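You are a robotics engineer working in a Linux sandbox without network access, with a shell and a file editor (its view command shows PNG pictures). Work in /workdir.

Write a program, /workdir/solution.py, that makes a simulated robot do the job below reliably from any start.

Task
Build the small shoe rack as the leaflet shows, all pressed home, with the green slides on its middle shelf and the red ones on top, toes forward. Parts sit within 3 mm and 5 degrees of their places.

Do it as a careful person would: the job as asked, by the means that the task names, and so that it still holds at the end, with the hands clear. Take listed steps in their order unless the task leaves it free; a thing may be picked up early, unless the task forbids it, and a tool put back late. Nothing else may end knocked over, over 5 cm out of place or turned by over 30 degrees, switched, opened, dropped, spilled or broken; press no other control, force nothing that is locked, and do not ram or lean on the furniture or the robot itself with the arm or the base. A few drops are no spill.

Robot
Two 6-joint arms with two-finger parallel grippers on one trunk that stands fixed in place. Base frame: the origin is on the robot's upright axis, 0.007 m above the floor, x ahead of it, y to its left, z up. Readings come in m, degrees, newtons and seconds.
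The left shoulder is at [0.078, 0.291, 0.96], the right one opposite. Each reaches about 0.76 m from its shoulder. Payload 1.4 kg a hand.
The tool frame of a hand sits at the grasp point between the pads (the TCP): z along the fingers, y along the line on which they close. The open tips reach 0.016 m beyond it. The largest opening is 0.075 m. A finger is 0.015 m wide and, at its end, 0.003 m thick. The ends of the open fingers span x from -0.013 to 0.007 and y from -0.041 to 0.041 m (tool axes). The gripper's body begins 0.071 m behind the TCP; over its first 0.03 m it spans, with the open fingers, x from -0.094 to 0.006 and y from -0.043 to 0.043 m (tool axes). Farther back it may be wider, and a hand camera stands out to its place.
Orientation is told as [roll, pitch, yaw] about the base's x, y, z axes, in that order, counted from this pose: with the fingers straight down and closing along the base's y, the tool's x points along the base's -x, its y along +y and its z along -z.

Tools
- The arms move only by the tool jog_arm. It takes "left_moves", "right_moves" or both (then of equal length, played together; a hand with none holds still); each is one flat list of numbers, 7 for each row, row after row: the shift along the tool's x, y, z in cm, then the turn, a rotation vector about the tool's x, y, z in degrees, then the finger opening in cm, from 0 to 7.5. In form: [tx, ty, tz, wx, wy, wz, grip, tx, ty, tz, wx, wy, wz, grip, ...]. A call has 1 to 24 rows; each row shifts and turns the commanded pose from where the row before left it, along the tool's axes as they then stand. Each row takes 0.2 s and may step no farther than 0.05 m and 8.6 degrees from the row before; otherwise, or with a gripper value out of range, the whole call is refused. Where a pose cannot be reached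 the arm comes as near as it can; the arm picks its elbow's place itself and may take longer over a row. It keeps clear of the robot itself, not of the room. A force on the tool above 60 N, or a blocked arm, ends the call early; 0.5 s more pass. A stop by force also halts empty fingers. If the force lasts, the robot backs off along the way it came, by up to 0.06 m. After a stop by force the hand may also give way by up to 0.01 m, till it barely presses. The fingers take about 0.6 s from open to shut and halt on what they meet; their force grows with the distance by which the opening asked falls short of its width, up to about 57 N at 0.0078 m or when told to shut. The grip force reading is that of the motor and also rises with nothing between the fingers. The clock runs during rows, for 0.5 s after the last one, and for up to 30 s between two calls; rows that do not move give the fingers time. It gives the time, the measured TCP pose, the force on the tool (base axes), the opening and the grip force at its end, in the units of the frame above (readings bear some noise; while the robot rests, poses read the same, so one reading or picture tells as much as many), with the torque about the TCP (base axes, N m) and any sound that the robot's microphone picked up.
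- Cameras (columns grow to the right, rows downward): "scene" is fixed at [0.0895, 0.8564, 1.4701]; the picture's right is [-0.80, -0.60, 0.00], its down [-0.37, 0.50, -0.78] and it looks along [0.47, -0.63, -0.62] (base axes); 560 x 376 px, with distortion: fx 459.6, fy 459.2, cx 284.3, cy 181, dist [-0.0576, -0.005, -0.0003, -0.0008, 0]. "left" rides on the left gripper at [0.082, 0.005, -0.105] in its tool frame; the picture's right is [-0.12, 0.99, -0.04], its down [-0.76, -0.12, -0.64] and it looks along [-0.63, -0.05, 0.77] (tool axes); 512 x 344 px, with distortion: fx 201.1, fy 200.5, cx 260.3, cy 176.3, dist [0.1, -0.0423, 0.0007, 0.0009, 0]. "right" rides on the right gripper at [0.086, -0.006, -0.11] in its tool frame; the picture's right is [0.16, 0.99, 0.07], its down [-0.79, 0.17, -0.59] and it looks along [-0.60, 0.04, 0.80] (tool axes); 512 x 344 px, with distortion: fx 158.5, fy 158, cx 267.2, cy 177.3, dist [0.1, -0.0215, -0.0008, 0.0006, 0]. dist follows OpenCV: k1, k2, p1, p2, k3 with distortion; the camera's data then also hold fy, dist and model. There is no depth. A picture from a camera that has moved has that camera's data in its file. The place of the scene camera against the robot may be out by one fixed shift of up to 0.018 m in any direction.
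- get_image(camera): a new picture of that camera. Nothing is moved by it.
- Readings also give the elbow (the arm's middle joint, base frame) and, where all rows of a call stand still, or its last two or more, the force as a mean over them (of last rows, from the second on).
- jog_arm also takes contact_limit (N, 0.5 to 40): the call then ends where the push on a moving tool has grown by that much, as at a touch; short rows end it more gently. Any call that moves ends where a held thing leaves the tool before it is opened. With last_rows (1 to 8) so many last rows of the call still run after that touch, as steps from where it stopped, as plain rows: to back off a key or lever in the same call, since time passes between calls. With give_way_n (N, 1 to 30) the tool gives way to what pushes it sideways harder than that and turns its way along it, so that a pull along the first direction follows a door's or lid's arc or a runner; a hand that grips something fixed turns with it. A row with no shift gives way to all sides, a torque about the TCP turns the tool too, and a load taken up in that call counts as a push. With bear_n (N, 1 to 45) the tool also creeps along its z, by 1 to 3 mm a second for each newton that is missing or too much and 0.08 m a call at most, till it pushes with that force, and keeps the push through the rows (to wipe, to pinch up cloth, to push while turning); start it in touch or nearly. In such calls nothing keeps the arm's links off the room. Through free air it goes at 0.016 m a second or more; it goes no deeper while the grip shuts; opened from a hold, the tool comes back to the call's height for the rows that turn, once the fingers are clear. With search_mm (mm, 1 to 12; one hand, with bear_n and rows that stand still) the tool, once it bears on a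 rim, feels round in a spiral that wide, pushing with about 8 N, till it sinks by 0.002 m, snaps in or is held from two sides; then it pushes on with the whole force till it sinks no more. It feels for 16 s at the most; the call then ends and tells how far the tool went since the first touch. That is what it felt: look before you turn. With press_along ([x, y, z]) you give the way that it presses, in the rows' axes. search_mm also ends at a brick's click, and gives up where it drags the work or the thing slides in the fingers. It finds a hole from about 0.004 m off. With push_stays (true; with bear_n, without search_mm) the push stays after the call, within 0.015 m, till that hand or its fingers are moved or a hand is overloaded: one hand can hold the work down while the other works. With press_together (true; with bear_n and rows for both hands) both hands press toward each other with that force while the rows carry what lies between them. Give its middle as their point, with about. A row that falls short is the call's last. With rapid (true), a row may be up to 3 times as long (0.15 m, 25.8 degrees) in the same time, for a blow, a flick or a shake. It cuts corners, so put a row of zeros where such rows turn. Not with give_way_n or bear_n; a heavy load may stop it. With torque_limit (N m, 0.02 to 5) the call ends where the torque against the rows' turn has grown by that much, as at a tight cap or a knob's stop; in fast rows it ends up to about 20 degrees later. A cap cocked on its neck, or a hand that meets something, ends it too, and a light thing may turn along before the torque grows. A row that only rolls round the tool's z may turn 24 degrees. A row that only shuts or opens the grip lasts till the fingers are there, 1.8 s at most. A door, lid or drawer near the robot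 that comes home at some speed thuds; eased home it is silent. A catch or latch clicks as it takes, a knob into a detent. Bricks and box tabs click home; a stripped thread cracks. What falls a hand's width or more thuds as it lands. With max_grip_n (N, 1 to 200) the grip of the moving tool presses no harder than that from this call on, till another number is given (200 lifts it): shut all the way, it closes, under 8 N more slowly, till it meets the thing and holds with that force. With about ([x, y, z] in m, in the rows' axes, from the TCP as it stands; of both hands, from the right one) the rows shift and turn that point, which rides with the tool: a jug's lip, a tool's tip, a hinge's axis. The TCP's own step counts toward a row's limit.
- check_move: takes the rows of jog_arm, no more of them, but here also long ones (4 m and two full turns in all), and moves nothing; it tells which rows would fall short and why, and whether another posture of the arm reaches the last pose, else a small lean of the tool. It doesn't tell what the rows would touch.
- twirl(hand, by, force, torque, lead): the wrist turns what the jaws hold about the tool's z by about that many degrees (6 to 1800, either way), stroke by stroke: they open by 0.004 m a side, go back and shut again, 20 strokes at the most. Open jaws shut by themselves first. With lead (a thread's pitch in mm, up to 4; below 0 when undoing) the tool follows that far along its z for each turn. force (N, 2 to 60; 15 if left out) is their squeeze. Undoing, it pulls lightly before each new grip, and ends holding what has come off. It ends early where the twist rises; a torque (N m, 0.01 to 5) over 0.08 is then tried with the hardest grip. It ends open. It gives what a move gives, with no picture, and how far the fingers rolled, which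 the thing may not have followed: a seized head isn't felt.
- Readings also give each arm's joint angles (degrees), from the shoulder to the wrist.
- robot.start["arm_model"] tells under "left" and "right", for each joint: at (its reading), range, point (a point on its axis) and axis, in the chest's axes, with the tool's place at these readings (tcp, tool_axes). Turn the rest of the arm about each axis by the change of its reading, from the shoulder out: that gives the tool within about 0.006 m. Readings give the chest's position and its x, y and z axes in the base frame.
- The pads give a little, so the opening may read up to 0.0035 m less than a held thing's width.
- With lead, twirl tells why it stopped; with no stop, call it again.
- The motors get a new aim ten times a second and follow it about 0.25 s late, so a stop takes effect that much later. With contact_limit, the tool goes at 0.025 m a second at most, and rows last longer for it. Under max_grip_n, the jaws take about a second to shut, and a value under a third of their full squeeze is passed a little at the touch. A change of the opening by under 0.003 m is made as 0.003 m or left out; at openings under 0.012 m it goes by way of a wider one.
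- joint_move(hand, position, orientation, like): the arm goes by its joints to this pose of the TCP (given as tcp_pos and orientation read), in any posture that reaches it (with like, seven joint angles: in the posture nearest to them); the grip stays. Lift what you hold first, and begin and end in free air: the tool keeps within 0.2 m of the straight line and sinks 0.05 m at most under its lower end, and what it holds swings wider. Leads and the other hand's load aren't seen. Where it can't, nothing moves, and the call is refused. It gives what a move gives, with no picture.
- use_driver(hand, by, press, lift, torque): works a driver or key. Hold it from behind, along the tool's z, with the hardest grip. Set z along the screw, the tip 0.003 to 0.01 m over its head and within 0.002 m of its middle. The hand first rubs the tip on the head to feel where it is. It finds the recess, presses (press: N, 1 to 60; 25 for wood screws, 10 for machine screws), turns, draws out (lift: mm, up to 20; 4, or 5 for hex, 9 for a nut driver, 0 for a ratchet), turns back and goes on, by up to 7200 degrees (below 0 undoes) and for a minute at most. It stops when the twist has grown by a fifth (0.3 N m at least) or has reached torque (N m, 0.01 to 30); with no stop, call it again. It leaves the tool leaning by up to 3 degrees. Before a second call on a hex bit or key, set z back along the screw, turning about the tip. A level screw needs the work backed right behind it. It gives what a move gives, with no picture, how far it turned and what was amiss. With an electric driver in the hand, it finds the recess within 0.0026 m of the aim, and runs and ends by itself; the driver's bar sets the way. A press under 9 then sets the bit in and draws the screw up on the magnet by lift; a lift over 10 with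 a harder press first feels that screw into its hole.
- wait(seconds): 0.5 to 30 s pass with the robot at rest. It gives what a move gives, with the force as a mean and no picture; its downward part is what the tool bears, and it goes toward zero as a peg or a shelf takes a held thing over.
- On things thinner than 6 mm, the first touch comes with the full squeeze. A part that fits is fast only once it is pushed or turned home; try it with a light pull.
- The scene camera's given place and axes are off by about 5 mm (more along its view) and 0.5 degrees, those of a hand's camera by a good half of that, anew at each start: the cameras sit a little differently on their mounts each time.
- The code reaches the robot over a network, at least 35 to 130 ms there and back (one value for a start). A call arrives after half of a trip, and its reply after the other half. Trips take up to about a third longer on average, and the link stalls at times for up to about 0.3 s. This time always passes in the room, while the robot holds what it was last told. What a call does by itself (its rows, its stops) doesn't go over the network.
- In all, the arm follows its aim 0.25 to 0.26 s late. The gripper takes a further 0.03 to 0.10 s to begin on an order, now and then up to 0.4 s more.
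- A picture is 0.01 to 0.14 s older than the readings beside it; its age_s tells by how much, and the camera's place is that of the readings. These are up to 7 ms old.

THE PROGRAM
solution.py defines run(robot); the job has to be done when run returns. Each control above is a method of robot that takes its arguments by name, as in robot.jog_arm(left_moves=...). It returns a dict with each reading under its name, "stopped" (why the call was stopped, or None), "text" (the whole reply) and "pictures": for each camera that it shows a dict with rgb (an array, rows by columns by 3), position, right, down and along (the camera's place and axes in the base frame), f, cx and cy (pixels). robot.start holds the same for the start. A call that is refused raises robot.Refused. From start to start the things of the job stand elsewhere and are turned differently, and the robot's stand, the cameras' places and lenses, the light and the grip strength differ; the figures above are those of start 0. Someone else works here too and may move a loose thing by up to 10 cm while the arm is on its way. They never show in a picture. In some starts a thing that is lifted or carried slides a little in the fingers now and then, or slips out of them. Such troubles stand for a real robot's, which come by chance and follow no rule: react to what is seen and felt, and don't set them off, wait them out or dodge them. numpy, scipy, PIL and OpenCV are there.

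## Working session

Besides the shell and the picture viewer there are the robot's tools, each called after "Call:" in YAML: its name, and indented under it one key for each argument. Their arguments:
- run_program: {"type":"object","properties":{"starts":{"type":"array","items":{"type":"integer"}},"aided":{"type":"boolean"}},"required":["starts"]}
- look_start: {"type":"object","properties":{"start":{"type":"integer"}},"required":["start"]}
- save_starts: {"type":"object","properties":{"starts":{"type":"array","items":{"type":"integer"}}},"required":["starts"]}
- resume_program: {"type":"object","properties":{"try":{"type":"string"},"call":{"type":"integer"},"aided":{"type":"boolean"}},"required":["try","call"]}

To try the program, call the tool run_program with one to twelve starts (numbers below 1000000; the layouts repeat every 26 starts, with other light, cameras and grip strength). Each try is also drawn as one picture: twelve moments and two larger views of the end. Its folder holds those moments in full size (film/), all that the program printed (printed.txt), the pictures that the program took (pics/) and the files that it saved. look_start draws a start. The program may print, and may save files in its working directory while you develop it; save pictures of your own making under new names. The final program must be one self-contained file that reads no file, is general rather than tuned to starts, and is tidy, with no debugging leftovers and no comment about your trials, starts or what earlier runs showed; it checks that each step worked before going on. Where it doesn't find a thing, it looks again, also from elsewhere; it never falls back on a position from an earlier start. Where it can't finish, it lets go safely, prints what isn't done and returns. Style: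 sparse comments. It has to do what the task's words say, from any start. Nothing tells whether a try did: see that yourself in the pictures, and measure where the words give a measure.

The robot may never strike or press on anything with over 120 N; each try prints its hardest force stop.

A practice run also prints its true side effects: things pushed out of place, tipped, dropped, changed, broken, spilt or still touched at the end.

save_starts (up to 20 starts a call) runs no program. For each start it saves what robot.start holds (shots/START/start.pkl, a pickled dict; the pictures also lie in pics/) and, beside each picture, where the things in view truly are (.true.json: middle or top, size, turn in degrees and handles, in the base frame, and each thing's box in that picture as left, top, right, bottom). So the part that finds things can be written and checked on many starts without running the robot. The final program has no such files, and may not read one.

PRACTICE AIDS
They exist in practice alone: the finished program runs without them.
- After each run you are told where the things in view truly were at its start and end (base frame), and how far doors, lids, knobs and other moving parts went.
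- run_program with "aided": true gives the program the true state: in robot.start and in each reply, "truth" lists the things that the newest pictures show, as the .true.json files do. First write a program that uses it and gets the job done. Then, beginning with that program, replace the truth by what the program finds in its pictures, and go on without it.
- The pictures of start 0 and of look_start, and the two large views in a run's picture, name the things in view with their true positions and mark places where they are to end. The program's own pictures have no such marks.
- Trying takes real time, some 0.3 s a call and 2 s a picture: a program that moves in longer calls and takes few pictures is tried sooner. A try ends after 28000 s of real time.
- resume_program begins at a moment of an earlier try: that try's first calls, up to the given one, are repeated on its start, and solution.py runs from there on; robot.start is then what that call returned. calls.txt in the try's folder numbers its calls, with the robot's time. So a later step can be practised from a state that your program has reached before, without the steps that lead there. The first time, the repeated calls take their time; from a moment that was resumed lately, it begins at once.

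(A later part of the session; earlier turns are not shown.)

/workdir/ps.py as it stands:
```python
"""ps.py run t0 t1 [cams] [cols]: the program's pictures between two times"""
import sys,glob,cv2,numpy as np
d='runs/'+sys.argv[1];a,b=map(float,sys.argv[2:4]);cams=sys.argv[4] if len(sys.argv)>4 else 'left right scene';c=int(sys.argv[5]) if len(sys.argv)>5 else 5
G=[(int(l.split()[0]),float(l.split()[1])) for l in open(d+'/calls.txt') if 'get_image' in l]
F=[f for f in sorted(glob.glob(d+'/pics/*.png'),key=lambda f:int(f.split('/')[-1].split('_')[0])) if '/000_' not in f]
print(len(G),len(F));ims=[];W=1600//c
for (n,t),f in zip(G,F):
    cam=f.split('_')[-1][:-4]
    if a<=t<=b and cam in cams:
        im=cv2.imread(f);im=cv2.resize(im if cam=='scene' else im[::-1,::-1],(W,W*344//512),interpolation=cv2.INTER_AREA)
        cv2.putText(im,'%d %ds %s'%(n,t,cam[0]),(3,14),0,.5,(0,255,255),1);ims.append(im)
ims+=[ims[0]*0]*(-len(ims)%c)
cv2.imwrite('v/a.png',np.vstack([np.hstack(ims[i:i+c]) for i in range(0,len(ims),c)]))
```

View /workdir/v/a.png

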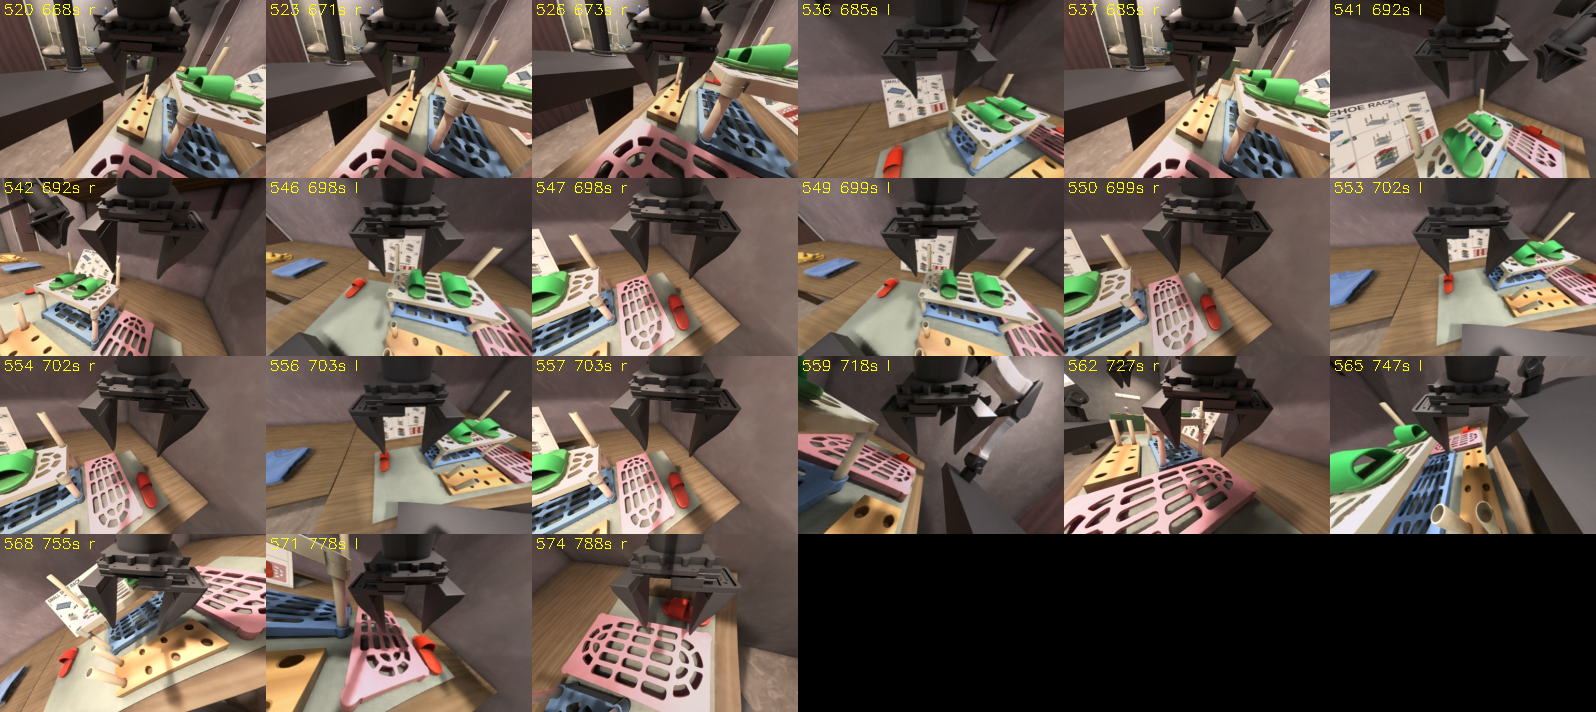

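```bash
cd /workdir && cat src/world.py
```

```text
# ---------------------------------------------------------------- where everything is

ROBOT_BOX = np.array([[-0.25, -0.425, 0.795], [0.165, 0.425, 0.865]])
CELL = 0.003
PLAN = np.dstack(np.mgrid[:260, :510, :1]) * CELL + [0.1, -0.75, 0]


def spread(mm, deg):
    """Standard deviations of a pose, from millimetres and degrees."""
    return np.r_[np.ones(3) * mm / 1000, np.radians(np.ones(3) * deg)]


class Thing:
    """Its parent is None (the room), a hand or another thing. T is None while its place is unknown."""

    def __init__(self, name, shape, colour=None):
        self.name, self.shape, self.colour = name, shape, colour
        self.parent, self.T, self.fit, self.done, self.girth = None, None, None, False, 0.0

    def placed(self):
        return self.T is not None and (not isinstance(self.parent, Thing) or self.parent.placed())

    def root(self):
        """The thing that this one moves with."""
        return self.parent.root() if isinstance(self.parent, Thing) and self.shape is not SLIDE else self


class World:
    """A Kalman filter over the things' poses and size, the work's height and the errors of arms and cameras."""

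    PLAY = np.array([0.12, 0.1, 0.12, 0.25, 0.3, 0.4, 0.0003, 0.0003, 0.0003])

    def __init__(self, start):
        self.rng = np.random.default_rng(0)
        self.x, self.P, self.at = np.zeros(0), np.zeros((0, 0)), {}
        self.shelves = [Thing("shelf", SHELF, "pale") for _ in range(3)]
        self.slides = [Thing(f"{c} slide", SLIDE, c) for c in ("green", "green", "red", "red")]
        self.tubes = [Thing("tube", TUBE) for _ in BLOCK_HOLES]
        self.block = Thing("tube block", BLOCK, "wood")
        self.things = self.shelves + [self.block] + self.slides + self.tubes
        self.add("size", [1.0], [0.05])
        self.add("floor", [0.75], [0.015])
        self.add("scene", 0, spread(11, 0.7))
        self.q, self.width, self.lens, self.mount = {}, {}, {}, {}
        for hand in SIDE:
            self.add((hand, "joints"), 0, [1.0, 1.0, 1.2, 2.2, 2.2, 3.0])
            self.add((hand, "sag"), [1.0, 1.0, 0.0], [1.0, 1.5, 4.0])
            self.add((hand, "base"), 0, [0.002] * 3)
            self.add((hand, "tool"), 0, spread(2, 1))
            self.add((hand, "mount"), 0, spread(2.5, 0.35))
            self.add((hand, "play"), 0, self.PLAY)
            self.lens[hand] = View(hand, start["pictures"][hand])
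            self.mount[hand] = inv(read_pose(start, hand)) @ self.lens[hand].T
        self.lens["scene"] = View("scene", start["pictures"]["scene"])
        for thing in self.things:
            self.add(thing, 0, np.zeros(6))
        for tube, hole in zip(self.tubes, BLOCK_HOLES):
            self.put(tube, self.block, shift(*hole), spread([0.6, 0.6, 0.4], 0.5))
        self.fences, self.ground = [(np.eye(4), ROBOT_BOX)], None
        self.read(start)

    # -- the filter

    def add(self, key, mean, sigma):
        self.at[key] = slice(len(self.x), len(self.x) + len(sigma))
        self.x, self.P = np.pad(self.x, (0, len(sigma))), np.pad(self.P, (0, len(sigma)))
        self.renew(key, sigma)
        self.x[self.at[key]] = mean

    def renew(self, key, sigma, kept=0.0):
        at, kept = self.at[key], kept * np.ones(len(sigma))
        self.x[at] *= kept
        self.P[at] *= kept[:, None]
        self.P[:, at] *= kept
        self.P[at, at] += np.diag(np.square(sigma) * (1 - kept ** 2))

    def get(self, key, X=None):
        return (self.x if X is None else X)[..., self.at[key]]

    def linear(self, value, x):
        values = value(x + 1e-6 * np.eye(len(x) + 1, len(x), -1))
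        return values[0], (values[1:] - values[0]).T / 1e-6

    def doubt(self, value):
        H = self.linear(value, self.x)[1]
        return H @ self.P @ H.T

    def fuse(self, value, info, pull=0.0):
        """Takes in a measurement of value(x), given as its information matrix and vector."""
        x = self.x
        for _ in range(2):
            seen, H = self.linear(value, x)
            PH = self.P @ H.T
            gain = PH @ inv(np.eye(len(H)) + info @ H @ PH)
            x = self.x + gain @ (pull - info @ (seen + H @ (self.x - x)))
        P = self.P - gain @ info @ PH.T
        self.x, self.P = x, (P + P.T) / 2

    def assume(self, residual, sigma):
        self.fuse(residual, np.diag(1 / np.square(sigma)))

    def read(self, reply):
        for hand in SIDE:
            q = inverse(hand, read_pose(reply, hand))[0]
            moved = np.abs(q - self.q.get(hand, q))
            backlash = (np.minimum(moved, 0.1) / self.PLAY[:6]) ** 2 / 2
            self.renew((hand, "play"), self.PLAY, np.exp(-np.r_[moved / 3 + backlash, [moved.max() / 20] * 3]))
            self.q[hand], self.width[hand] = q, reply[hand + "_width"]

    # -- poses, for the estimate or for a stack X of states

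    @property
    def size(self):
        return self.get("size")[0]

    @property
    def floor(self):
        return self.get("floor")[0]

    def hand(self, hand, X=None, q=None):
        q = self.q[hand] if q is None else q
        T, joints, axes = forward(hand, q)
        weight_at = (T[..., None, :3, 3] + 2 * joints[..., 4:5, :]) / 3
        levers = -np.cross(axes, weight_at - joints)[..., 1:4, 2]
        play = self.get((hand, "play"), X)
        q = q + self.get((hand, "joints"), X) + play[..., :6] + (self.get((hand, "sag"), X) * levers) @ np.eye(3, 6, 1)
        base = pose(np.eye(3), self.get((hand, "base"), X) + play[..., 6:])
        return base @ forward(hand, q)[0] @ twist(self.get((hand, "tool"), X))

    def joints_for(self, hand, goal):
        """Joint readings at which the hand truly has this pose, and the room that they leave."""
        q, room = inverse(hand, goal)
        for _ in range(2):
            q, room = inverse(hand, goal @ inv(self.hand(hand, q=q)) @ forward(hand, q)[0])
        return q, room

    def camera(self, camera, X=None, q=None):
        if camera == "scene":
            return self.lens[camera].T @ twist(self.get(camera, X))
        return self.hand(camera, X, q) @ self.on_hand(camera, X)

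    def on_hand(self, hand, X=None):
        return self.mount[hand] @ twist(self.get((hand, "mount"), X))

    def place(self, thing, X=None):
        if thing is None:
            return np.eye(4)
        if thing in SIDE:
            return self.hand(thing, X)
        return self.within(thing.parent, thing.T @ twist(self.get(thing, X)), X)

    def within(self, parent, T, X=None):
        """Pose in the room of a pose in a parent; in a thing it is given at the nominal size."""
        return self.place(parent, X) @ (scaled(T, self.get("size", X)) if isinstance(parent, Thing) else T)

    def relative(self, thing, parent, X=None):
        T = inv(self.place(parent, X)) @ self.place(thing, X)
        return scaled(T, 1 / self.get("size", X)) if isinstance(parent, Thing) else T

    def outline(self, thing):
        return apply(self.place(thing), thing.shape.points * self.size)

    def put(self, thing, parent, T, sigma):
        thing.parent, thing.T = parent, T
        self.renew(thing, sigma)

    def attach(self, thing, parent):
        T, at = self.relative(thing, parent), self.at[thing]
        F = np.eye(len(self.x))
        F[at] = self.linear(lambda X: untwist(inv(T) @ self.relative(thing, parent, X)), self.x)[1]
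        self.x[at], self.P = 0, F @ self.P @ F.T
        thing.parent, thing.T = parent, T

    def loosen(self, thing, sigma, frame=None):
        """The thing may have moved by so much, in the axes of frame and about its origin."""
        A = np.eye(4) if frame is None else inv(self.place(thing)) @ frame
        G = np.kron(np.eye(2), A[:3, :3])
        G[:3, 3:] = np.cross(A[:3, 3], A[:3, :3].T).T
        thing.T = thing.T @ twist(self.get(thing))
        self.x[self.at[thing]] = 0
        self.P[self.at[thing], self.at[thing]] += G * np.square(sigma) @ G.T

    def stir(self, thing, mm, deg):
        """The thing may have slid: any way in a hand, else along what it lies on."""
        if thing.parent in SIDE:
            self.loosen(thing, spread([mm, mm / 3, mm], [deg, 1.5 * deg, deg]), self.hand(thing.parent))
        else:
            self.loosen(thing, spread([mm, mm, mm / 10], [deg / 6, deg / 6, deg]), shift(*self.place(thing)[:3, 3]))

    def swings(self, thing):
        """Turns about the line between the pads by which a held thing may have swung down."""
        x, _, z = apply(thing.T, thing.shape.middle * self.size)
        down = -self.hand(thing.parent)[2, :3]
        most = wrap(np.degrees(np.arctan2(down[0], down[2]) - np.arctan2(x, z)))
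        return np.sign(most) * np.arange(30, min(abs(most), 90) + 10, 25)

    def rest(self, thing, lying, level):
        """The thing lies on the work as in this pose: level on the mat, or perhaps partly off it."""
        def residual(X):
            T = self.place(thing, X)
            return np.c_[T[:, 2, 3:] - self.get("floor", X) - lying[2, 3] * self.get("size", X), T[:, :2, :3] @ lying[2, :3]]
        self.assume(residual, (spread(0.4, 0.2) if level else spread(2.5, 1.2))[2:5])

    def vagueness(self, thing):
        """How far off a thing's place beside the first shelf may be."""
        return np.sqrt(np.trace(self.doubt(lambda X: self.relative(thing, self.shelves[0], X)[:, :3, 3])) / 3 + 1e-12)

    def known(self):
        return [thing for thing in self.things if thing.placed()]

    def snapshot(self, thing):
        return thing.parent, thing.T, self.x.copy(), self.P.copy()

    def restore(self, thing, snapshot):
        thing.parent, thing.T, self.x, self.P = *snapshot[:2], snapshot[2].copy(), snapshot[3].copy()

    def fallen(self):
        return [tube for tube in self.tubes if tube.parent is None]

    def held(self, hand):
        return next((thing for thing in self.known() if thing.parent == hand), None)

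    # -- what stands in the way

    def mark_out(self):
        """Notes where the work surely bears, and fences off what lies behind and beside the things."""
        self.ground = np.vstack([apply(self.place(thing), box_corners(*thing.shape.boxes[0])[::2] * self.size / 2)[:, :2]
                                 for thing in self.known() if thing.parent is None])
        frame = self.place(self.shelves[0]) @ self.facing(self.shelves[0])
        points = apply(inv(frame), np.vstack([self.outline(thing) for thing in self.known()]))
        right, back = points.max(0)[:2] + [0.12, 0.03]
        self.fences += [(frame, np.array([[-2, back, -1], [2, 2, 0.25]])), (frame, np.array([[right, -2, -1], [2, 2, 2]])),
                        (frame, np.array([[-2, back + 0.12, -1], [2, 2, 2]]))]

    def ground_spots(self, n):
        """Up to n spots where the work surely bears."""
        hull, spots = cv2.convexHull(np.float32(self.ground)), self.rng.uniform(self.ground.min(0), self.ground.max(0), (n, 2))
        return np.array([[*spot, self.floor] for spot in spots if cv2.pointPolygonTest(hull, tuple(spot), False) > 0])

    def facing(self, shelf):
        """The turn that makes a shelf's y point away from the robot."""
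        return pose(rz(0 if self.place(shelf)[0, 1] > 0 else 180))

    def boxes(self, skip=(), solid=True):
        """Frames and corners of the fences' and things' boxes. If solid, a fitted shelf fills the room under it."""
        pairs = list(self.fences)
        for thing in self.known():
            if thing not in skip:
                under = STOREY * (solid and thing.shape is SHELF and isinstance(thing.parent, Thing))
                pairs += zip(itertools.repeat(self.place(thing)), (thing.shape.boxes - [under * UP, 0 * UP]) * self.size)
        return inv(np.array([T for T, _ in pairs])), np.array([box for _, box in pairs])

    def top(self, P):
        """The height of the shelf, block or work under each point."""
        heights = np.full(P.shape[:-1], self.floor)
        for thing in filter(Thing.placed, self.shelves + [self.block]):
            corner = thing.shape.points.max(0) * self.size
            local = apply(inv(self.place(thing)), P)
            over = (np.abs(local[..., :2]) < corner[:2]).all(-1) & (local[..., 2] > corner[2])
            heights = np.maximum(heights, over * (P[..., 2] - local[..., 2] + corner[2]))
        return heights

    def borne(self, T):
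        """Whether there is something to lie on close under a pose."""
        return T[2, 3] - self.top(T[:3, 3] + ring(0.02, 0.01)).max() < 0.045

    def roofed(self, thing):
        """Whether part of a thing lies under a shelf, or nearly."""
        P = self.outline(thing) + ring(0.006, 0)[:, None]
        return (self.top(P + UP) > P[..., 2] + 0.05).any()

    def wedged(self, thing):
        """Whether a thing is a fallen tube that lies by the block, on the rack's side."""
        if thing not in self.fallen() or not thing.placed():
            return False
        P = apply(inv(self.place(self.block)), self.outline(thing))
        inward = P[:, 1].mean() * self.relative(self.shelves[0], self.block)[1, 3] > 0
        return inward and box_distance(P, BLOCK.boxes[0] * self.size).min() < 0.035

    def balls(self, hand, q=None, width=None):
        """Centres and radii of the balls of a hand and its arm."""
        q = self.q[hand] if q is None else q
        own = hand_balls(self.width[hand] if width is None else width, self.mount[hand][:3, 3])
        centres, radii = link_balls(*forward(hand, q)[1:])
        return np.concatenate([apply(self.hand(hand, q=q), own[:, :3]), centres], -2), np.r_[own[:, 3], radii]

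    def body_room(self, hand, q, skip):
        """Clearance of an arm and its hand, the fingers aside."""
        centres, radii = self.balls(hand, q)
        return clearance(centres[..., FINGER_BALLS:, :], radii[FINGER_BALLS:], *self.boxes(skip, False), self.floor)

    def screens(self, camera, skip=()):
        """The boxes and balls that can hide something from a camera."""
        frames, boxes = (a[len(self.fences):] for a in self.boxes(skip, False))
        balls = [self.balls(hand) for hand in SIDE if hand != camera]
        return (frames, boxes + [[-0.002, -0.002, 0], [0.002, 0.002, 0]],
                np.vstack([c for c, _ in balls]), np.concatenate([r for _, r in balls]) + 0.007)

    def obstacles(self, hand, skip=(), solid=True):
        return (*self.boxes(skip, solid), self.floor), self.balls(OTHER[hand])

    # -- looking

    def view(self, camera, picture):
        view = View(camera, picture)
        if camera != "scene":
            self.mask_hand(view)
        return view

    def mask_hand(self, view):
        view.cover([apply(inv(self.on_hand(view.camera)), piece) for piece in hand_pieces(self.width[view.camera])])

    def take(self, fit, seen, prior):
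        self.fuse(seen, inv(fit.spread) - inv(prior), np.linalg.solve(fit.spread, fit.shift))

    def see_fingers(self, view):
        hand, edges = view.camera, finger_edges(self.width[view.camera])
        T = inv(self.on_hand(hand))

        def seen(X):
            return untwist(inv(self.on_hand(hand, X) @ T))

        prior = self.doubt(seen)
        fit = Fit(view, -view.soft.max(2), T, prior, lambda _: edges, np.zeros(6))
        if fit.share > 0.6:
            self.take(fit, seen, prior)

    def match(self, view, thing):
        """The best fit of a thing near where it should be; None if too little of it can be seen."""
        def in_camera(X=None):
            return scaled(inv(self.camera(view.camera, X)) @ self.place(thing, X), 1 / self.get("size", X))

        def visible_edges(at):
            shown, whole = [], 0
            for n, (part, A, screens) in enumerate(parts):
                edges = part.shape.edges(inv(at @ A)[:3, 3], squash)
                edges = np.c_[apply(A, edges[:, :3]), edges[:, 3:9] @ np.kron(np.eye(2), A[:3, :3].T), edges[:, 9], [n] * len(edges)]
                whole += len(edges)
                edges = edges[view.shows(apply(at, edges[:, :3]))[1]]
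                shown.append(edges[~hidden(camera[:3, 3], apply(camera, apply(at, edges[:, :3]) * self.size), *screens)])
            edges = np.vstack(shown)
            edges = edges[(edge_frame(view, at, edges)[2] * edges[:, 6:9]).sum(1) * shape.inset > 0.55]
            return edges if len(edges) > min(0.3 * whole, 70 * len(parts) ** 0.6) else edges[:0]

        shape, T, camera = thing.shape, in_camera(), self.camera(view.camera)
        squash = self.width[thing.parent] / thing.girth if thing.parent in SIDE and shape is SLIDE else 1.0
        parts = [(part, self.relative(part, thing), self.screens(view.camera, [part]))
                 for part in self.things if part is thing or part.parent is thing is self.block]
        edges = visible_edges(T)
        if not len(edges):
            return None
        image = view.tinted(None if shape is BLOCK else thing.colour)

        def seen(X):
            return untwist(inv(T) @ in_camera(X))

        prior = self.doubt(seen) + np.diag(spread(0.01, 0.005) ** 2)
        J = np.c_[edges[:, 6:9], np.cross(edges[:, :3], edges[:, 6:9])]
        blur = np.sqrt(((J @ prior) * J).sum(1).mean()) / shape.inset
        starts = likely_shifts(view, image, T, prior, blur, edges, shape.inset, self.rng)
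        fits = [Fit(view, image, T, prior, visible_edges, start, thing.colour in VIVID) for start in starts]
        if shape is SLIDE and 0.3 < max(fit.share for fit in fits) < 0.75:  # the groove round a sole may pass for its lower edge
            fits.append(Fit(view, image, T, prior, visible_edges, starts[0] - spread(3 * UP, 0), True))
        for fit in fits:
            for met in (fit.met[fit.edges[:, 10] == n] for n in range(len(parts)) if fit.count):
                fit.share = min(fit.share, 0.25 + (met.sum() + 8) / (len(met) + 8))
        fit = max(fits, key=lambda fit: fit.count * fit.share)
        bare = thing.parent is None and not any(other.parent is thing for other in self.things)
        if (shape is SHELF and bare or shape is BLOCK and blur > 2) and 0.55 < fit.share < 0.9:
            # Slots and tubes repeat, so a fit that is off by one of them meets many edges, too.
            rivals = [Fit(view, image, fit.pose @ shift(*way * step), prior, visible_edges, np.zeros(6))
                      for step in np.diag(SLOT_PITCH if shape is SHELF else HOLE_PITCH) for way in (1, -1)]
            fit.share *= not any(rival.share > fit.share + 0.05 and rival.count > 0.7 * fit.count for rival in rivals)
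        fit.seen, fit.prior, fit.blur = seen, prior, blur
        return fit

    def locate(self, view, thing):
        """True if the thing was seen about where expected, False if not, None if that place can't be seen."""
        fit = self.match(view, thing)
        if fit is None:
            return None
        if fit.share < (0.8 if fit.blur > 2 else 0.6) or fit.surprise > 6 or colour_share(view, thing, fit) < 0.5:
            return None if fit.unclear > 0.3 else False
        self.take(fit, fit.seen, fit.prior)
        thing.fit = fit
        return True

    def regauge(self, view, thing):
        """Tells whether a hand's camera missed a thing only because the arm is farther off than usual."""
        before, at = self.P.copy(), self.at[view.camera, "play"]
        self.P[at, at] += np.diag(4 * self.PLAY) ** 2
        fit = self.match(view, thing)
        if fit and fit.share > 0.8 and self.locate(view, thing):
            return True
        self.P = before
        return False

    def see_foot(self, views, tube):
        """Moves a held tube along its axis to where its even colour ends in the pictures; tells whether that was far."""
        T, shifts, score = self.place(tube), np.arange(-0.03, 0.03, 0.001), 0
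        way = UP * np.sign(TUBE_LENGTH / 2 - (inv(T) @ self.hand(tube.parent))[2, 3])
        for view in views:
            camera = self.camera(view.camera)
            edges = TUBE.edges(apply(inv(T), camera[:3, 3]) / self.size)
            P = apply(T, edges[np.argsort(edges[:, 6:9] @ way)[-5:], :3] * self.size + shifts[:, None, None] * way)
            uv, shown = view.shows(apply(inv(camera), P))
            shown = shown.all(1) & ~hidden(camera[:3, 3], P.mean(1), *self.screens(view.camera, [tube]))
            colour = sample(view.tinted(None), uv).mean(1)
            change = np.tanh(length(colour[4:] - colour[:-4]) / 50)
            before = np.r_[np.ones(5), np.maximum.accumulate(change)[:-5]]
            score = score + (change - 2 * np.maximum(before - 0.15, 0)) * (np.convolve(~shown, np.ones(11), "same") == 0)[2:-2]
        slip = shifts[2 + np.argmax(score - 0.3 * np.tanh(np.abs(shifts[2:-2]) / 0.006))]
        if abs(slip) > 0.0025:
            tube.T = tube.T @ shift(*slip * way)
        return abs(slip) > 0.0025

    def plan_scores(self, view, colour, points, weights, yaws):
        """For each yaw and each cell of a plan view at the points' height: how much the colour stands out at them."""
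        uv, ok = view.shows(apply(inv(self.camera(view.camera)), PLAN + points[:, 2].mean() * UP))
        ok = np.float32(ok)
        plan = sample(view.tinted(colour), uv) * ok
        plan = np.tanh((plan - cv2.GaussianBlur(plan, (0, 0), 4) / (cv2.GaussianBlur(ok, (0, 0), 4) + 1e-6)) / 25) * ok
        stencils = np.zeros((len(yaws), 131, 131), np.float32)
        for stencil, cells in zip(stencils, np.round(rz(yaws)[:, :2] @ points.T / CELL)):
            np.add.at(stencil, tuple(np.clip(np.int32(cells) + 65, 0, 130)), weights)
        return np.array([cv2.filter2D(plan, -1, stencil, borderType=cv2.BORDER_CONSTANT) for stencil in stencils])

    def candidates(self, view, thing, lying):
        """Poses, turned from `lying` about the upright, at which the thing's outline shows, and the dark mouths of the block's tubes."""
        edges = thing.shape.edges(apply(inv(lying), 9 * UP))
        yaws = np.arange(0, 360, 15) if thing.shape is SLIDE else np.arange(0, 180, 4)
        pairs = apply(lying, astride(edges, thing.shape.inset) * self.size)
        scores = self.plan_scores(view, thing.colour, pairs, np.repeat([1, -1], len(edges)) / len(edges), yaws)
        if thing is self.block:
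            scores += self.plan_scores(view, "pale", apply(lying, (BLOCK_HOLES + TUBE_LENGTH * UP) * self.size), -0.06, yaws)
        best, turn, found = np.max(scores, 0), np.argmax(scores, 0), []
        for _ in range(16 if thing is self.block else 4):
            i, j = np.unravel_index(best.argmax(), best.shape)
            found.append(pose(rz(yaws[turn[i, j]]), PLAN[i, j]) @ lying)
            cv2.circle(best, (int(j), int(i)), 14, -9, -1)
        return found

    def search(self, view, thing, ways):
        """Looks for a thing all over a picture. A way is how it may lie: its turn and height over the work."""
        before, best = self.snapshot(thing), None
        slide, was = thing.shape is SLIDE, yaw_of(self.place(thing)) if thing.placed() else 0
        for lying in ways:
            metric = shift(z=self.floor) @ scaled(lying, self.size)
            askew = slide or lying[2, 3] > SHELF_HEIGHT
            for T, turn in itertools.product(self.candidates(view, thing, metric), (0, 180)):
                if not (self.borne(T) if slide else -90 <= wrap(yaw_of(T) + turn - was) < 90):
                    continue
                self.put(thing, None, pose(rz(turn) @ T[:3, :3], T[:3, 3]), spread([30 if thing is self.block else 9, 9, 9], 9 if askew else 3))
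                if self.ground is None or not askew:
                    self.rest(thing, lying, self.ground is None and thing.shape is not SHELF)
                fit = None if self.overlaps(thing) else self.match(view, thing)
                if fit and fit.share > 0.8 and colour_share(view, thing, fit) > 0.7:
                    self.loosen(thing, spread([100, 100, 0], [0, 0, 45]), shift(*T[:3, 3]))
                    self.take(fit, fit.seen, fit.prior)
                    merit = fit.count * fit.share ** 4
                    if not self.overlaps(thing) and not self.doubles(view, thing) and (best is None or merit > best[0]):
                        best, thing.fit = (merit, self.snapshot(thing)), fit
                self.restore(thing, before)
        if best:
            self.restore(thing, best[1])
        return bool(best)

    def overlaps(self, thing):
        core = apply(self.place(thing), (thing.shape.points + thing.shape.middle) / 2 * self.size)
        frames, boxes = self.boxes([other for other in self.things if thing in (other, other.parent, other.root())], False)
        inside = apply(frames, core)
        return ((inside > boxes[:, :1]) & (inside < boxes[:, 1:])).all(2).any(0).mean() > 0.15

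    def doubles(self, view, thing):
        """Whether another thing of its kind lies on the same line of sight, so that the picture may just show that one."""
        eye = self.camera(view.camera)[:3, 3]
        rays = {other: self.outline(other).mean(0) - eye for other in self.known() if other.shape is thing.shape}
        return sum(length(np.cross(ray, unit(rays[thing]))) < 0.85 * thing.shape.boxes[0, 1, 1] for ray in rays.values()) > 1


def colour_of(view, thing, fit):
    """Red over green and blue over green, as logarithms, just inside the edges."""
    uv = view.project(apply(fit.pose, fit.edges[:, :3] - thing.shape.inset * fit.edges[:, 6:9]))[0]
    logs = np.log(sample(view.soft, uv) + 5)
    return logs[:, ::2] - logs[:, 1:2]


def colour_share(view, thing, fit):
    red, blue = colour_of(view, thing, fit).T
    test = {"green": (red < -0.2) & (blue < -0.15), "red": red > 0.5, "wood": (red - blue > 0.1) | (fit.edges[:, 10] > 0)}
    return np.mean(test.get(thing.colour, True))


def hidden(eye, P, frames, boxes, centres, radii):
    """Whether boxes or balls lie between eye (one, or one for each point) and the points P."""
    eye = np.atleast_2d(eye)
    a = apply(frames, eye)
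    step = apply(frames, P) - a + 1e-12
    t0, t1 = (boxes[:, :1] - a) / step, (boxes[:, 1:] - a) / step
    near, far = np.minimum(t0, t1).max(2), np.maximum(t0, t1).min(2)
    ray = unit(P - eye)
    ahead = centres @ ray.T - (eye * ray).sum(1)
    t = np.clip(ahead, 0, length(P - eye))
    grazed = length(centres[:, None] - eye) ** 2 + t * (t - 2 * ahead) < radii[:, None] ** 2
    return ((near < far) & (near < 1) & (far > 0)).any(0) | grazed.any(0)


def box_distance(P, box):
    d = np.abs(P - box.mean(0)) - (box[1] - box[0]) / 2
    return length(np.maximum(d, 0)) + np.minimum(d.max(-1), 0)


def clearance(P, radii, frames, boxes, floor):
    """Least distance of each set of balls (P, radii) from boxes and from the work's top, up to about 0.05 m."""
    flat = np.float32(P.reshape(-1, 3))
    room = np.minimum(flat[:, 2] - floor, 0.1)
    for T, box in zip(np.float32(frames), np.float32(boxes)):
        local = T[:3, :3] @ flat.T + T[:3, 3:]
        near = np.flatnonzero(((local > box[0, :, None] - 0.1) & (local < box[1, :, None] + 0.1)).all(0))
        room[near] = np.minimum(room[near], box_distance(local[:, near].T, box))
    return (room.reshape(P.shape[:-1]) - radii).min(-1)


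def self_distance(P, radii, upper_arm):
    """Least distance of each set of balls from the arms' bases and from an upper arm."""
    start, way = upper_arm[..., :1, :], upper_arm[..., -1:, :] - upper_arm[..., :1, :]
    t = np.clip(((P - start) * way).sum(-1) / (way * way).sum(-1), 0, 1)
    from_base = np.maximum(np.abs(P) - arm_base("left"), [-1, -1, 0])
    return (np.minimum(length(P - start - t[..., None] * way) - 0.042, length(from_base) - 0.067) - radii).min(-1)


def ball_distance(P, radii, centres, other_radii):
    P, centres = np.float32(P), np.float32(centres)
    square = (P * P).sum(-1)[..., None] - 2 * P @ centres.T + (centres * centres).sum(1)
    return ((np.sqrt(np.abs(square)) - np.float32(other_radii)).min(-1) - radii).min(-1)
```

```bash
cd /workdir && python ps.py 068_start281 668 686 "right scene" 3; cat mkc.py; cat build.py; cat x1.py; cat src/devhooks.py
```

```text
735 735
"""mkc.py RUN VIEW STEP [LAST]: resume build from a view"""
import sys,pickle,glob,os,numpy as np
run,n,step=sys.argv[1],int(sys.argv[2]),int(sys.argv[3]);last=int(sys.argv[4]) if len(sys.argv)>4 else 18
c=pickle.load(open(f'runs/{run}/c{step}.pkl','rb'));d=pickle.load(open(f'runs/{run}/v{n:03d}.pkl','rb'));s=d['state']
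c['state'],c['call']=s,d['call'];held=[t[2] for t in s['things']]
c['arms'].update(aim=dict(s['q']),adrift={'left','right'},opening={h:0 if h in held else min(s['width'][h],.075) for h in s['q']},snaps=0,stopped=None)
pickle.dump(c,open('/tmp/c.pkl','wb'));open('/tmp/x.py','w').write(open('x1.py').read().replace('FIRST, LAST = 0, 18','FIRST, LAST = %d, %d'%(step,last)))
os.system('python build.py /tmp/x.py /tmp/c.pkl runs/'+run)
"""build.py [experiment.py [checkpoint.pkl]]"""
import sys,base64,zlib,pickle
s=''.join(open(f'/workdir/src/{m}.py').read() for m in 'kin shapes cam world arms hunt eyes plan job'.split())
if len(sys.argv)>1:
    s+=open('/workdir/src/devhooks.py').read()+open(sys.argv[1]).read()
    if len(sys.argv)>2:
        c=pickle.load(open(sys.argv[2],'rb'));c['first']=[pickle.load(open('%s/v%03d.pkl'%(sys.argv[3],n),'rb')) for n in range(1,10)] if len(sys.argv)>3 else [];b=pickle.dumps(c);s+='\nRESUME = %r\n'%base64.b64encode(zlib.compress(b));print('call',pickle.loads(b)['call'])
else:
    s=''.join(l for l in s.splitlines(True) if not l.lstrip().startswith('log('))
compile(s,'solution.py','exec');open('/workdir/solution.py','w').write(s)
FIRST, LAST = 0, 18
def run(robot):
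    trace(Job, 'take', 'release', 'hand_over', 'put_down', 'draw_back'); trace(Eyes, 'watch', 'review', 'hunt')
    olower = Job.lower
    def lower(j, *a):
        checkpoint(j, 's%d' % n); return olower(j, *a)
    Job.lower = lower; n = -1
    try:
        job = dev_job(robot)
        for n, (name, f, a) in list(enumerate(job.steps()))[FIRST:LAST]:
            checkpoint(job, n); log('STEP', n, name); job.attempt(f, *a)
        checkpoint(job, LAST); job.let_go(); print('DONE')
    except Exception as e: log(traceback.format_exc()); print('FAILED at', n, repr(e)); n >= 0 and job.let_go()
    print([l.split('TROUBLE')[1].strip()[:50] for l in open('log.txt') if 'TROUBLE' in l][:8])
    finish()


# ---- dev only
import sys, pickle, time, traceback, copy
np.set_printoptions(precision=4, suppress=True, linewidth=200)
LOG = dict(t=0.0, n=0, truth=[], views=[], calls=[], moves=[])
def log(*a, uv=None):
    if uv: uv[0].uv = uv[1]; return
    if a[0] != '  view': flush()
    print('[%5.0f #%d]' % (LOG['t'], len(LOG['calls'])), *a, file=open('log.txt', 'a'))
def mm(v): return (np.asarray(v) * 1000).round(1)
def pd(T): d = untwist(T); return '%s %s' % (mm(d[:3]), np.degrees(d[3:]).round(2))
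class Spy:
    def __init__(s, r): s.r = r; s.start = r.start; s.Refused = r.Refused; LOG['truth'] = r.start.get('truth') or []; 
    def jog_arm(s, **k):
        r = s.r.jog_arm(**k); LOG['t'] = r['time']
        ex = [l for l in r['text'].split('\n') if not l.startswith(('left_', 'right_', 'time', 'chest', 'stops so', 'stopped')) and 'joints allow' not in l]
        if ex or r['stopped']: log('ROBOT', r['stopped'], ex)
        LOG['calls'].append({a: b for a, b in r.items() if a not in ('pictures', 'truth', 'text')})
        return r
    def joint_move(s, **k):
        try: r = s.r.joint_move(**k)
        except s.Refused as e: log('ROBOT refused', e); LOG['calls'].append(k); raise
        LOG['t'] = r['time']; LOG['calls'].append({a: b for a, b in r.items() if a not in ('pictures', 'truth', 'text')})
        if r['stopped']: log('ROBOT', r['stopped'])
        return r
    def get_image(s, **k):
        r = s.r.get_image(**k); LOG['truth'] = r.get('truth') or []; LOG['calls'].append(k); return r
def state(w):
    ix = lambda p: w.things.index(p) if isinstance(p, Thing) else p
    return dict(x=w.x.copy(), P=w.P.copy(), q=dict(w.q), width=dict(w.width), fences=list(w.fences), ground=getattr(w, 'ground', None), shelves=[ix(t) for t in w.shelves],
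                things=[(t.name, t.colour, ix(t.parent), t.T, t.done) for t in w.things], girth=[t.girth for t in w.things])
def flush():
    for v in LOG['views']:
        im = cv2.resize(v.rgb, None, fx=2, fy=2, interpolation=cv2.INTER_CUBIC)
        for ok, f in v.drawn:
            for u, m in zip(f.uv, f.met): cv2.circle(im, tuple(int(a) for a in u * 2 + 1), 1, ((0, 255, 0) if ok else (255, 255, 0)) if m else (255, 0, 0), -1)
        cv2.imwrite('o%03d.jpg' % v.n, (im if v.camera == 'scene' else im[::-1, ::-1])[..., ::-1])
        log('  view', v.n, v.camera, ' '.join(v.notes))
    LOG['views'] = []
def hook():
    ov, om, ol, os_, osend = World.view, World.match, World.locate, World.search, Arms.send
    def view(w, camera, picture):
        any(u.notes for u in LOG['views']) and flush(); v = ov(w, camera, picture); LOG['n'] += 1; v.n = LOG['n']; v.drawn = []; v.notes = []; LOG['views'].append(v)
        pickle.dump(dict(cam=camera, pic=picture, state=state(w), truth=LOG['truth'], t=LOG['t'], call=len(LOG['calls'])), open('v%03d.pkl' % v.n, 'wb'))
        return v
    def match(w, v, t): w.last = om(w, v, t); return w.last
    def locate(w, v, t, *a, **k):
        r = ol(w, v, t, *a, **k); f = w.last
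        if f and hasattr(v, 'notes'):
            v.notes.append('%s%s%d(%d,%.2f,%.1f)' % ('' if r else '!', t.name[:2] if 'block' not in t.name else 'BL', w.things.index(t), f.count, f.share, getattr(f, 'surprise', 0)))
            if f.count: v.drawn.append((r, f))
        return r
    def search(w, v, t, *a, **k):
        r = os_(w, v, t, *a, **k)
        if hasattr(v, 'notes'):
            v.notes.append('S:%s%d=%s' % (t.name[:2], w.things.index(t), r and '%d,%.2f' % (t.fit.count, t.fit.share)))
            if r: v.drawn.append((r, t.fit))
        return r
    def send(a, paths, *r, **k):
        flush(); a0, q0 = dict(a.aim), dict(a.world.q)
        try: osend(a, paths, *r, **k)
        finally: LOG['moves'] += [(h, sys._getframe(1).f_code.co_name, a0[h], q0[h], a.aim[h], a.world.q[h], np.array(p), a.force[h], LOG['t']) for h, p in paths.items()]
    World.view, World.match, World.locate, World.search, Arms.send = view, match, locate, search, send
def compare(w, truth):
    out = []
    for t in w.known():
        T = w.place(t); c = apply(T, t.shape.middle * w.size)
        o = [u for u in truth if t.name in u['name'] and ('block' in t.name) == ('block' in u['name'])]
        if o and t.shape is not TUBE:
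            u = min(o, key=lambda u: length(c - u['centre']))
            out.append('%s %s %.1f' % (t.name[:3], mm(c - u['centre']).round(0), wrap(yaw_of(T) - u['yaw'], 360 if t.shape is SLIDE else 180)))
    return ' | '.join(out)

def set_state(w, d):
    th = lambda p: w.things[p] if isinstance(p, int) else p
    w.x, w.P, w.q, w.width, w.fences, w.ground = d['x'].copy(), d['P'].copy(), dict(d['q']), dict(d['width']), list(d['fences']), d['ground']
    w.shelves = [th(i) for i in d['shelves']]
    for t, (t.name, t.colour, p, t.T, t.done) in zip(w.things, d['things']): t.parent = th(p)
    for t, g in zip(w.things, d.get('girth') or [SLIDE_WIDTH * w.size if t.shape is SLIDE else 0.016 for t in w.things]): t.girth = g
def checkpoint(job, name):
    a = job.arms; log('CHECKPOINT', name)
    pickle.dump(dict(state=state(job.world), arms={k: v for k, v in vars(a).items() if k not in ('robot', 'world', 'reply')}, start={k: v for k, v in a.robot.start.items() if k != 'truth'}, call=len(LOG['calls'])), open('c%s.pkl' % name, 'wb'))
def dev_job(robot):
    hook(); robot = Spy(robot)
    if 'RESUME' not in globals():
        job = Job(robot); job.eyes.survey(); flush()
        if robot.start.get('truth'): log(compare(job.world, robot.start['truth']), job.world.size)
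        return job
    import base64, zlib
    c = pickle.loads(zlib.decompress(base64.b64decode(RESUME))); robot.start = c['start']; LOG['calls'] = [None] * c['call']
    job = Job(robot)
    for h in SIDE: job.world.mask_hand(job.world.lens[h])
    for d in c.get('first', []):
        set_state(job.world, d['state']); job.eyes.first_views.append((job.world.view(d['cam'], d['pic']), job.world.q.get(d['cam'])))
    set_state(job.world, c['state']); vars(job.arms).update(c['arms'])
    return job
def trace(cls, *names):
    def wrap_(f, n):
        def g(s, *a, **k):
            flush(); log('>', n, *[x if isinstance(x, str) else '%s%d' % (x.name, s.world.things.index(x)) if isinstance(x, Thing) else 'tilt %.0f' % (180 - tilt_of(x.T)) if isinstance(x, Grip) else '' for x in a])
            return f(s, *a, **k)
        return g
    for n in names: setattr(cls, n, wrap_(getattr(cls, n), n))
def finish():
    flush(); pickle.dump(LOG['calls'], open('calls.pkl', 'wb')); pickle.dump(LOG['moves'], open('moves.pkl', 'wb')); import resource; print('cpu %.0f MB %d' % (time.process_time(), resource.getrusage(0).ru_maxrss // 1024))
```

View /workdir/v/a.png

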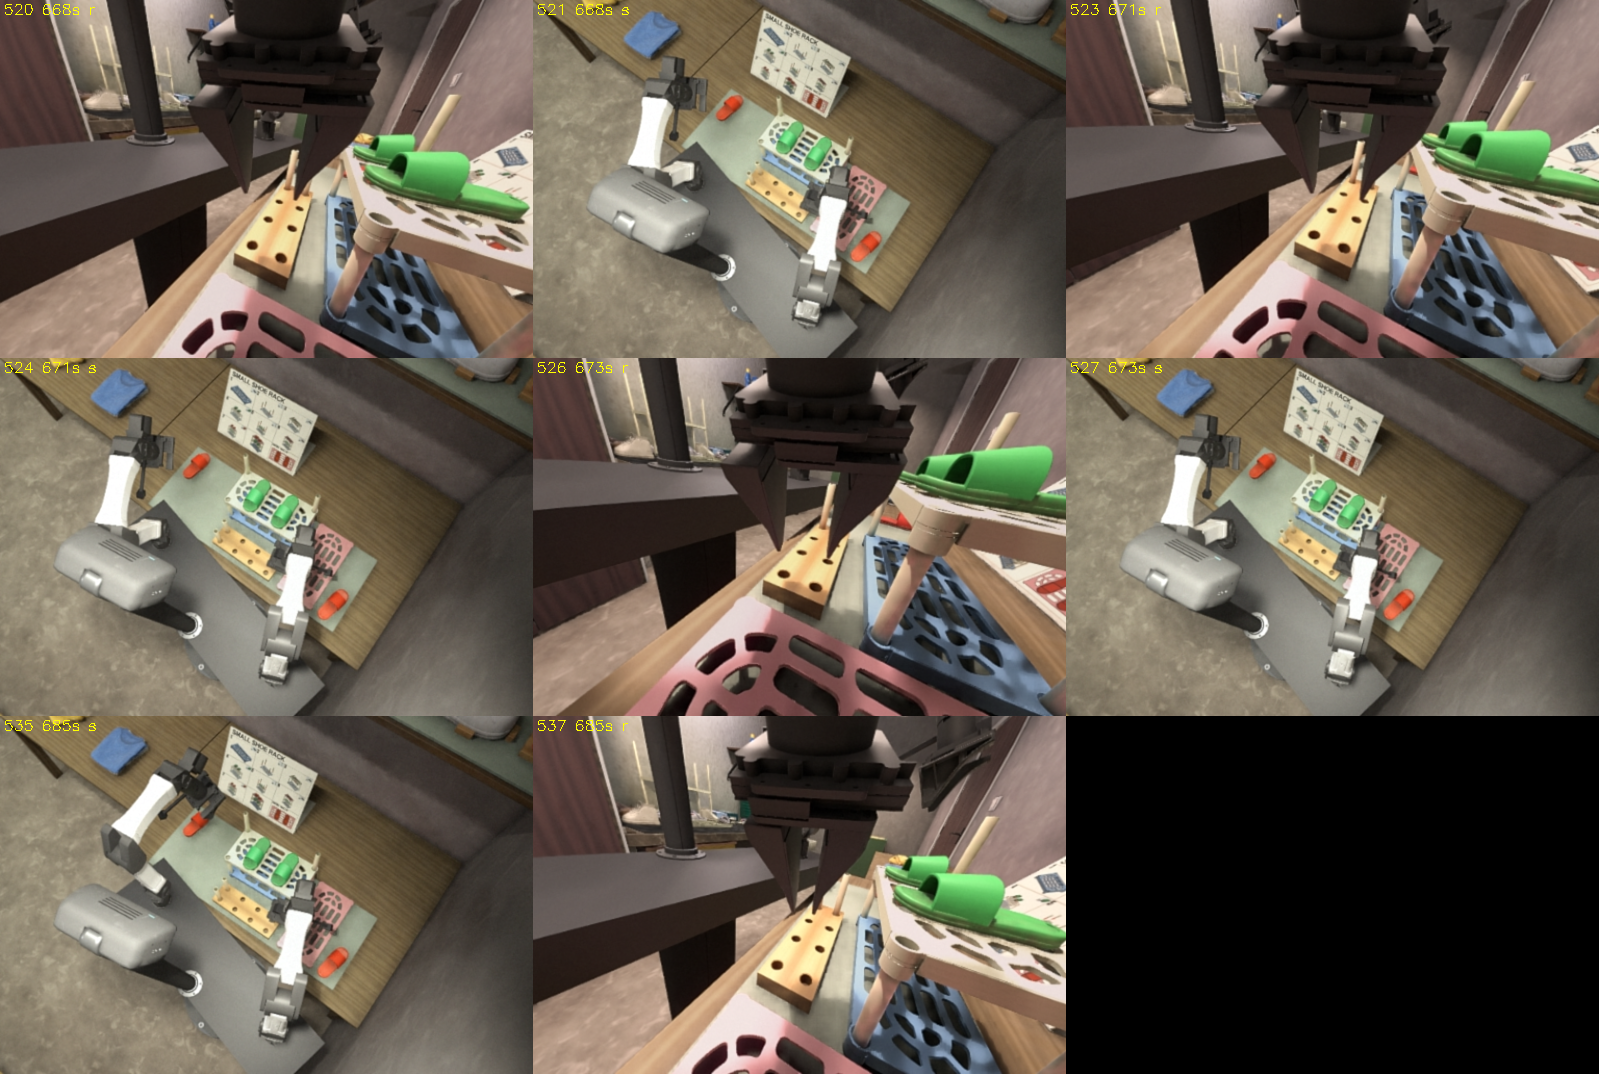

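```bash
cd /workdir && python ps.py 068_start281 545 669 "left right" 7
```

```text
735 735
```

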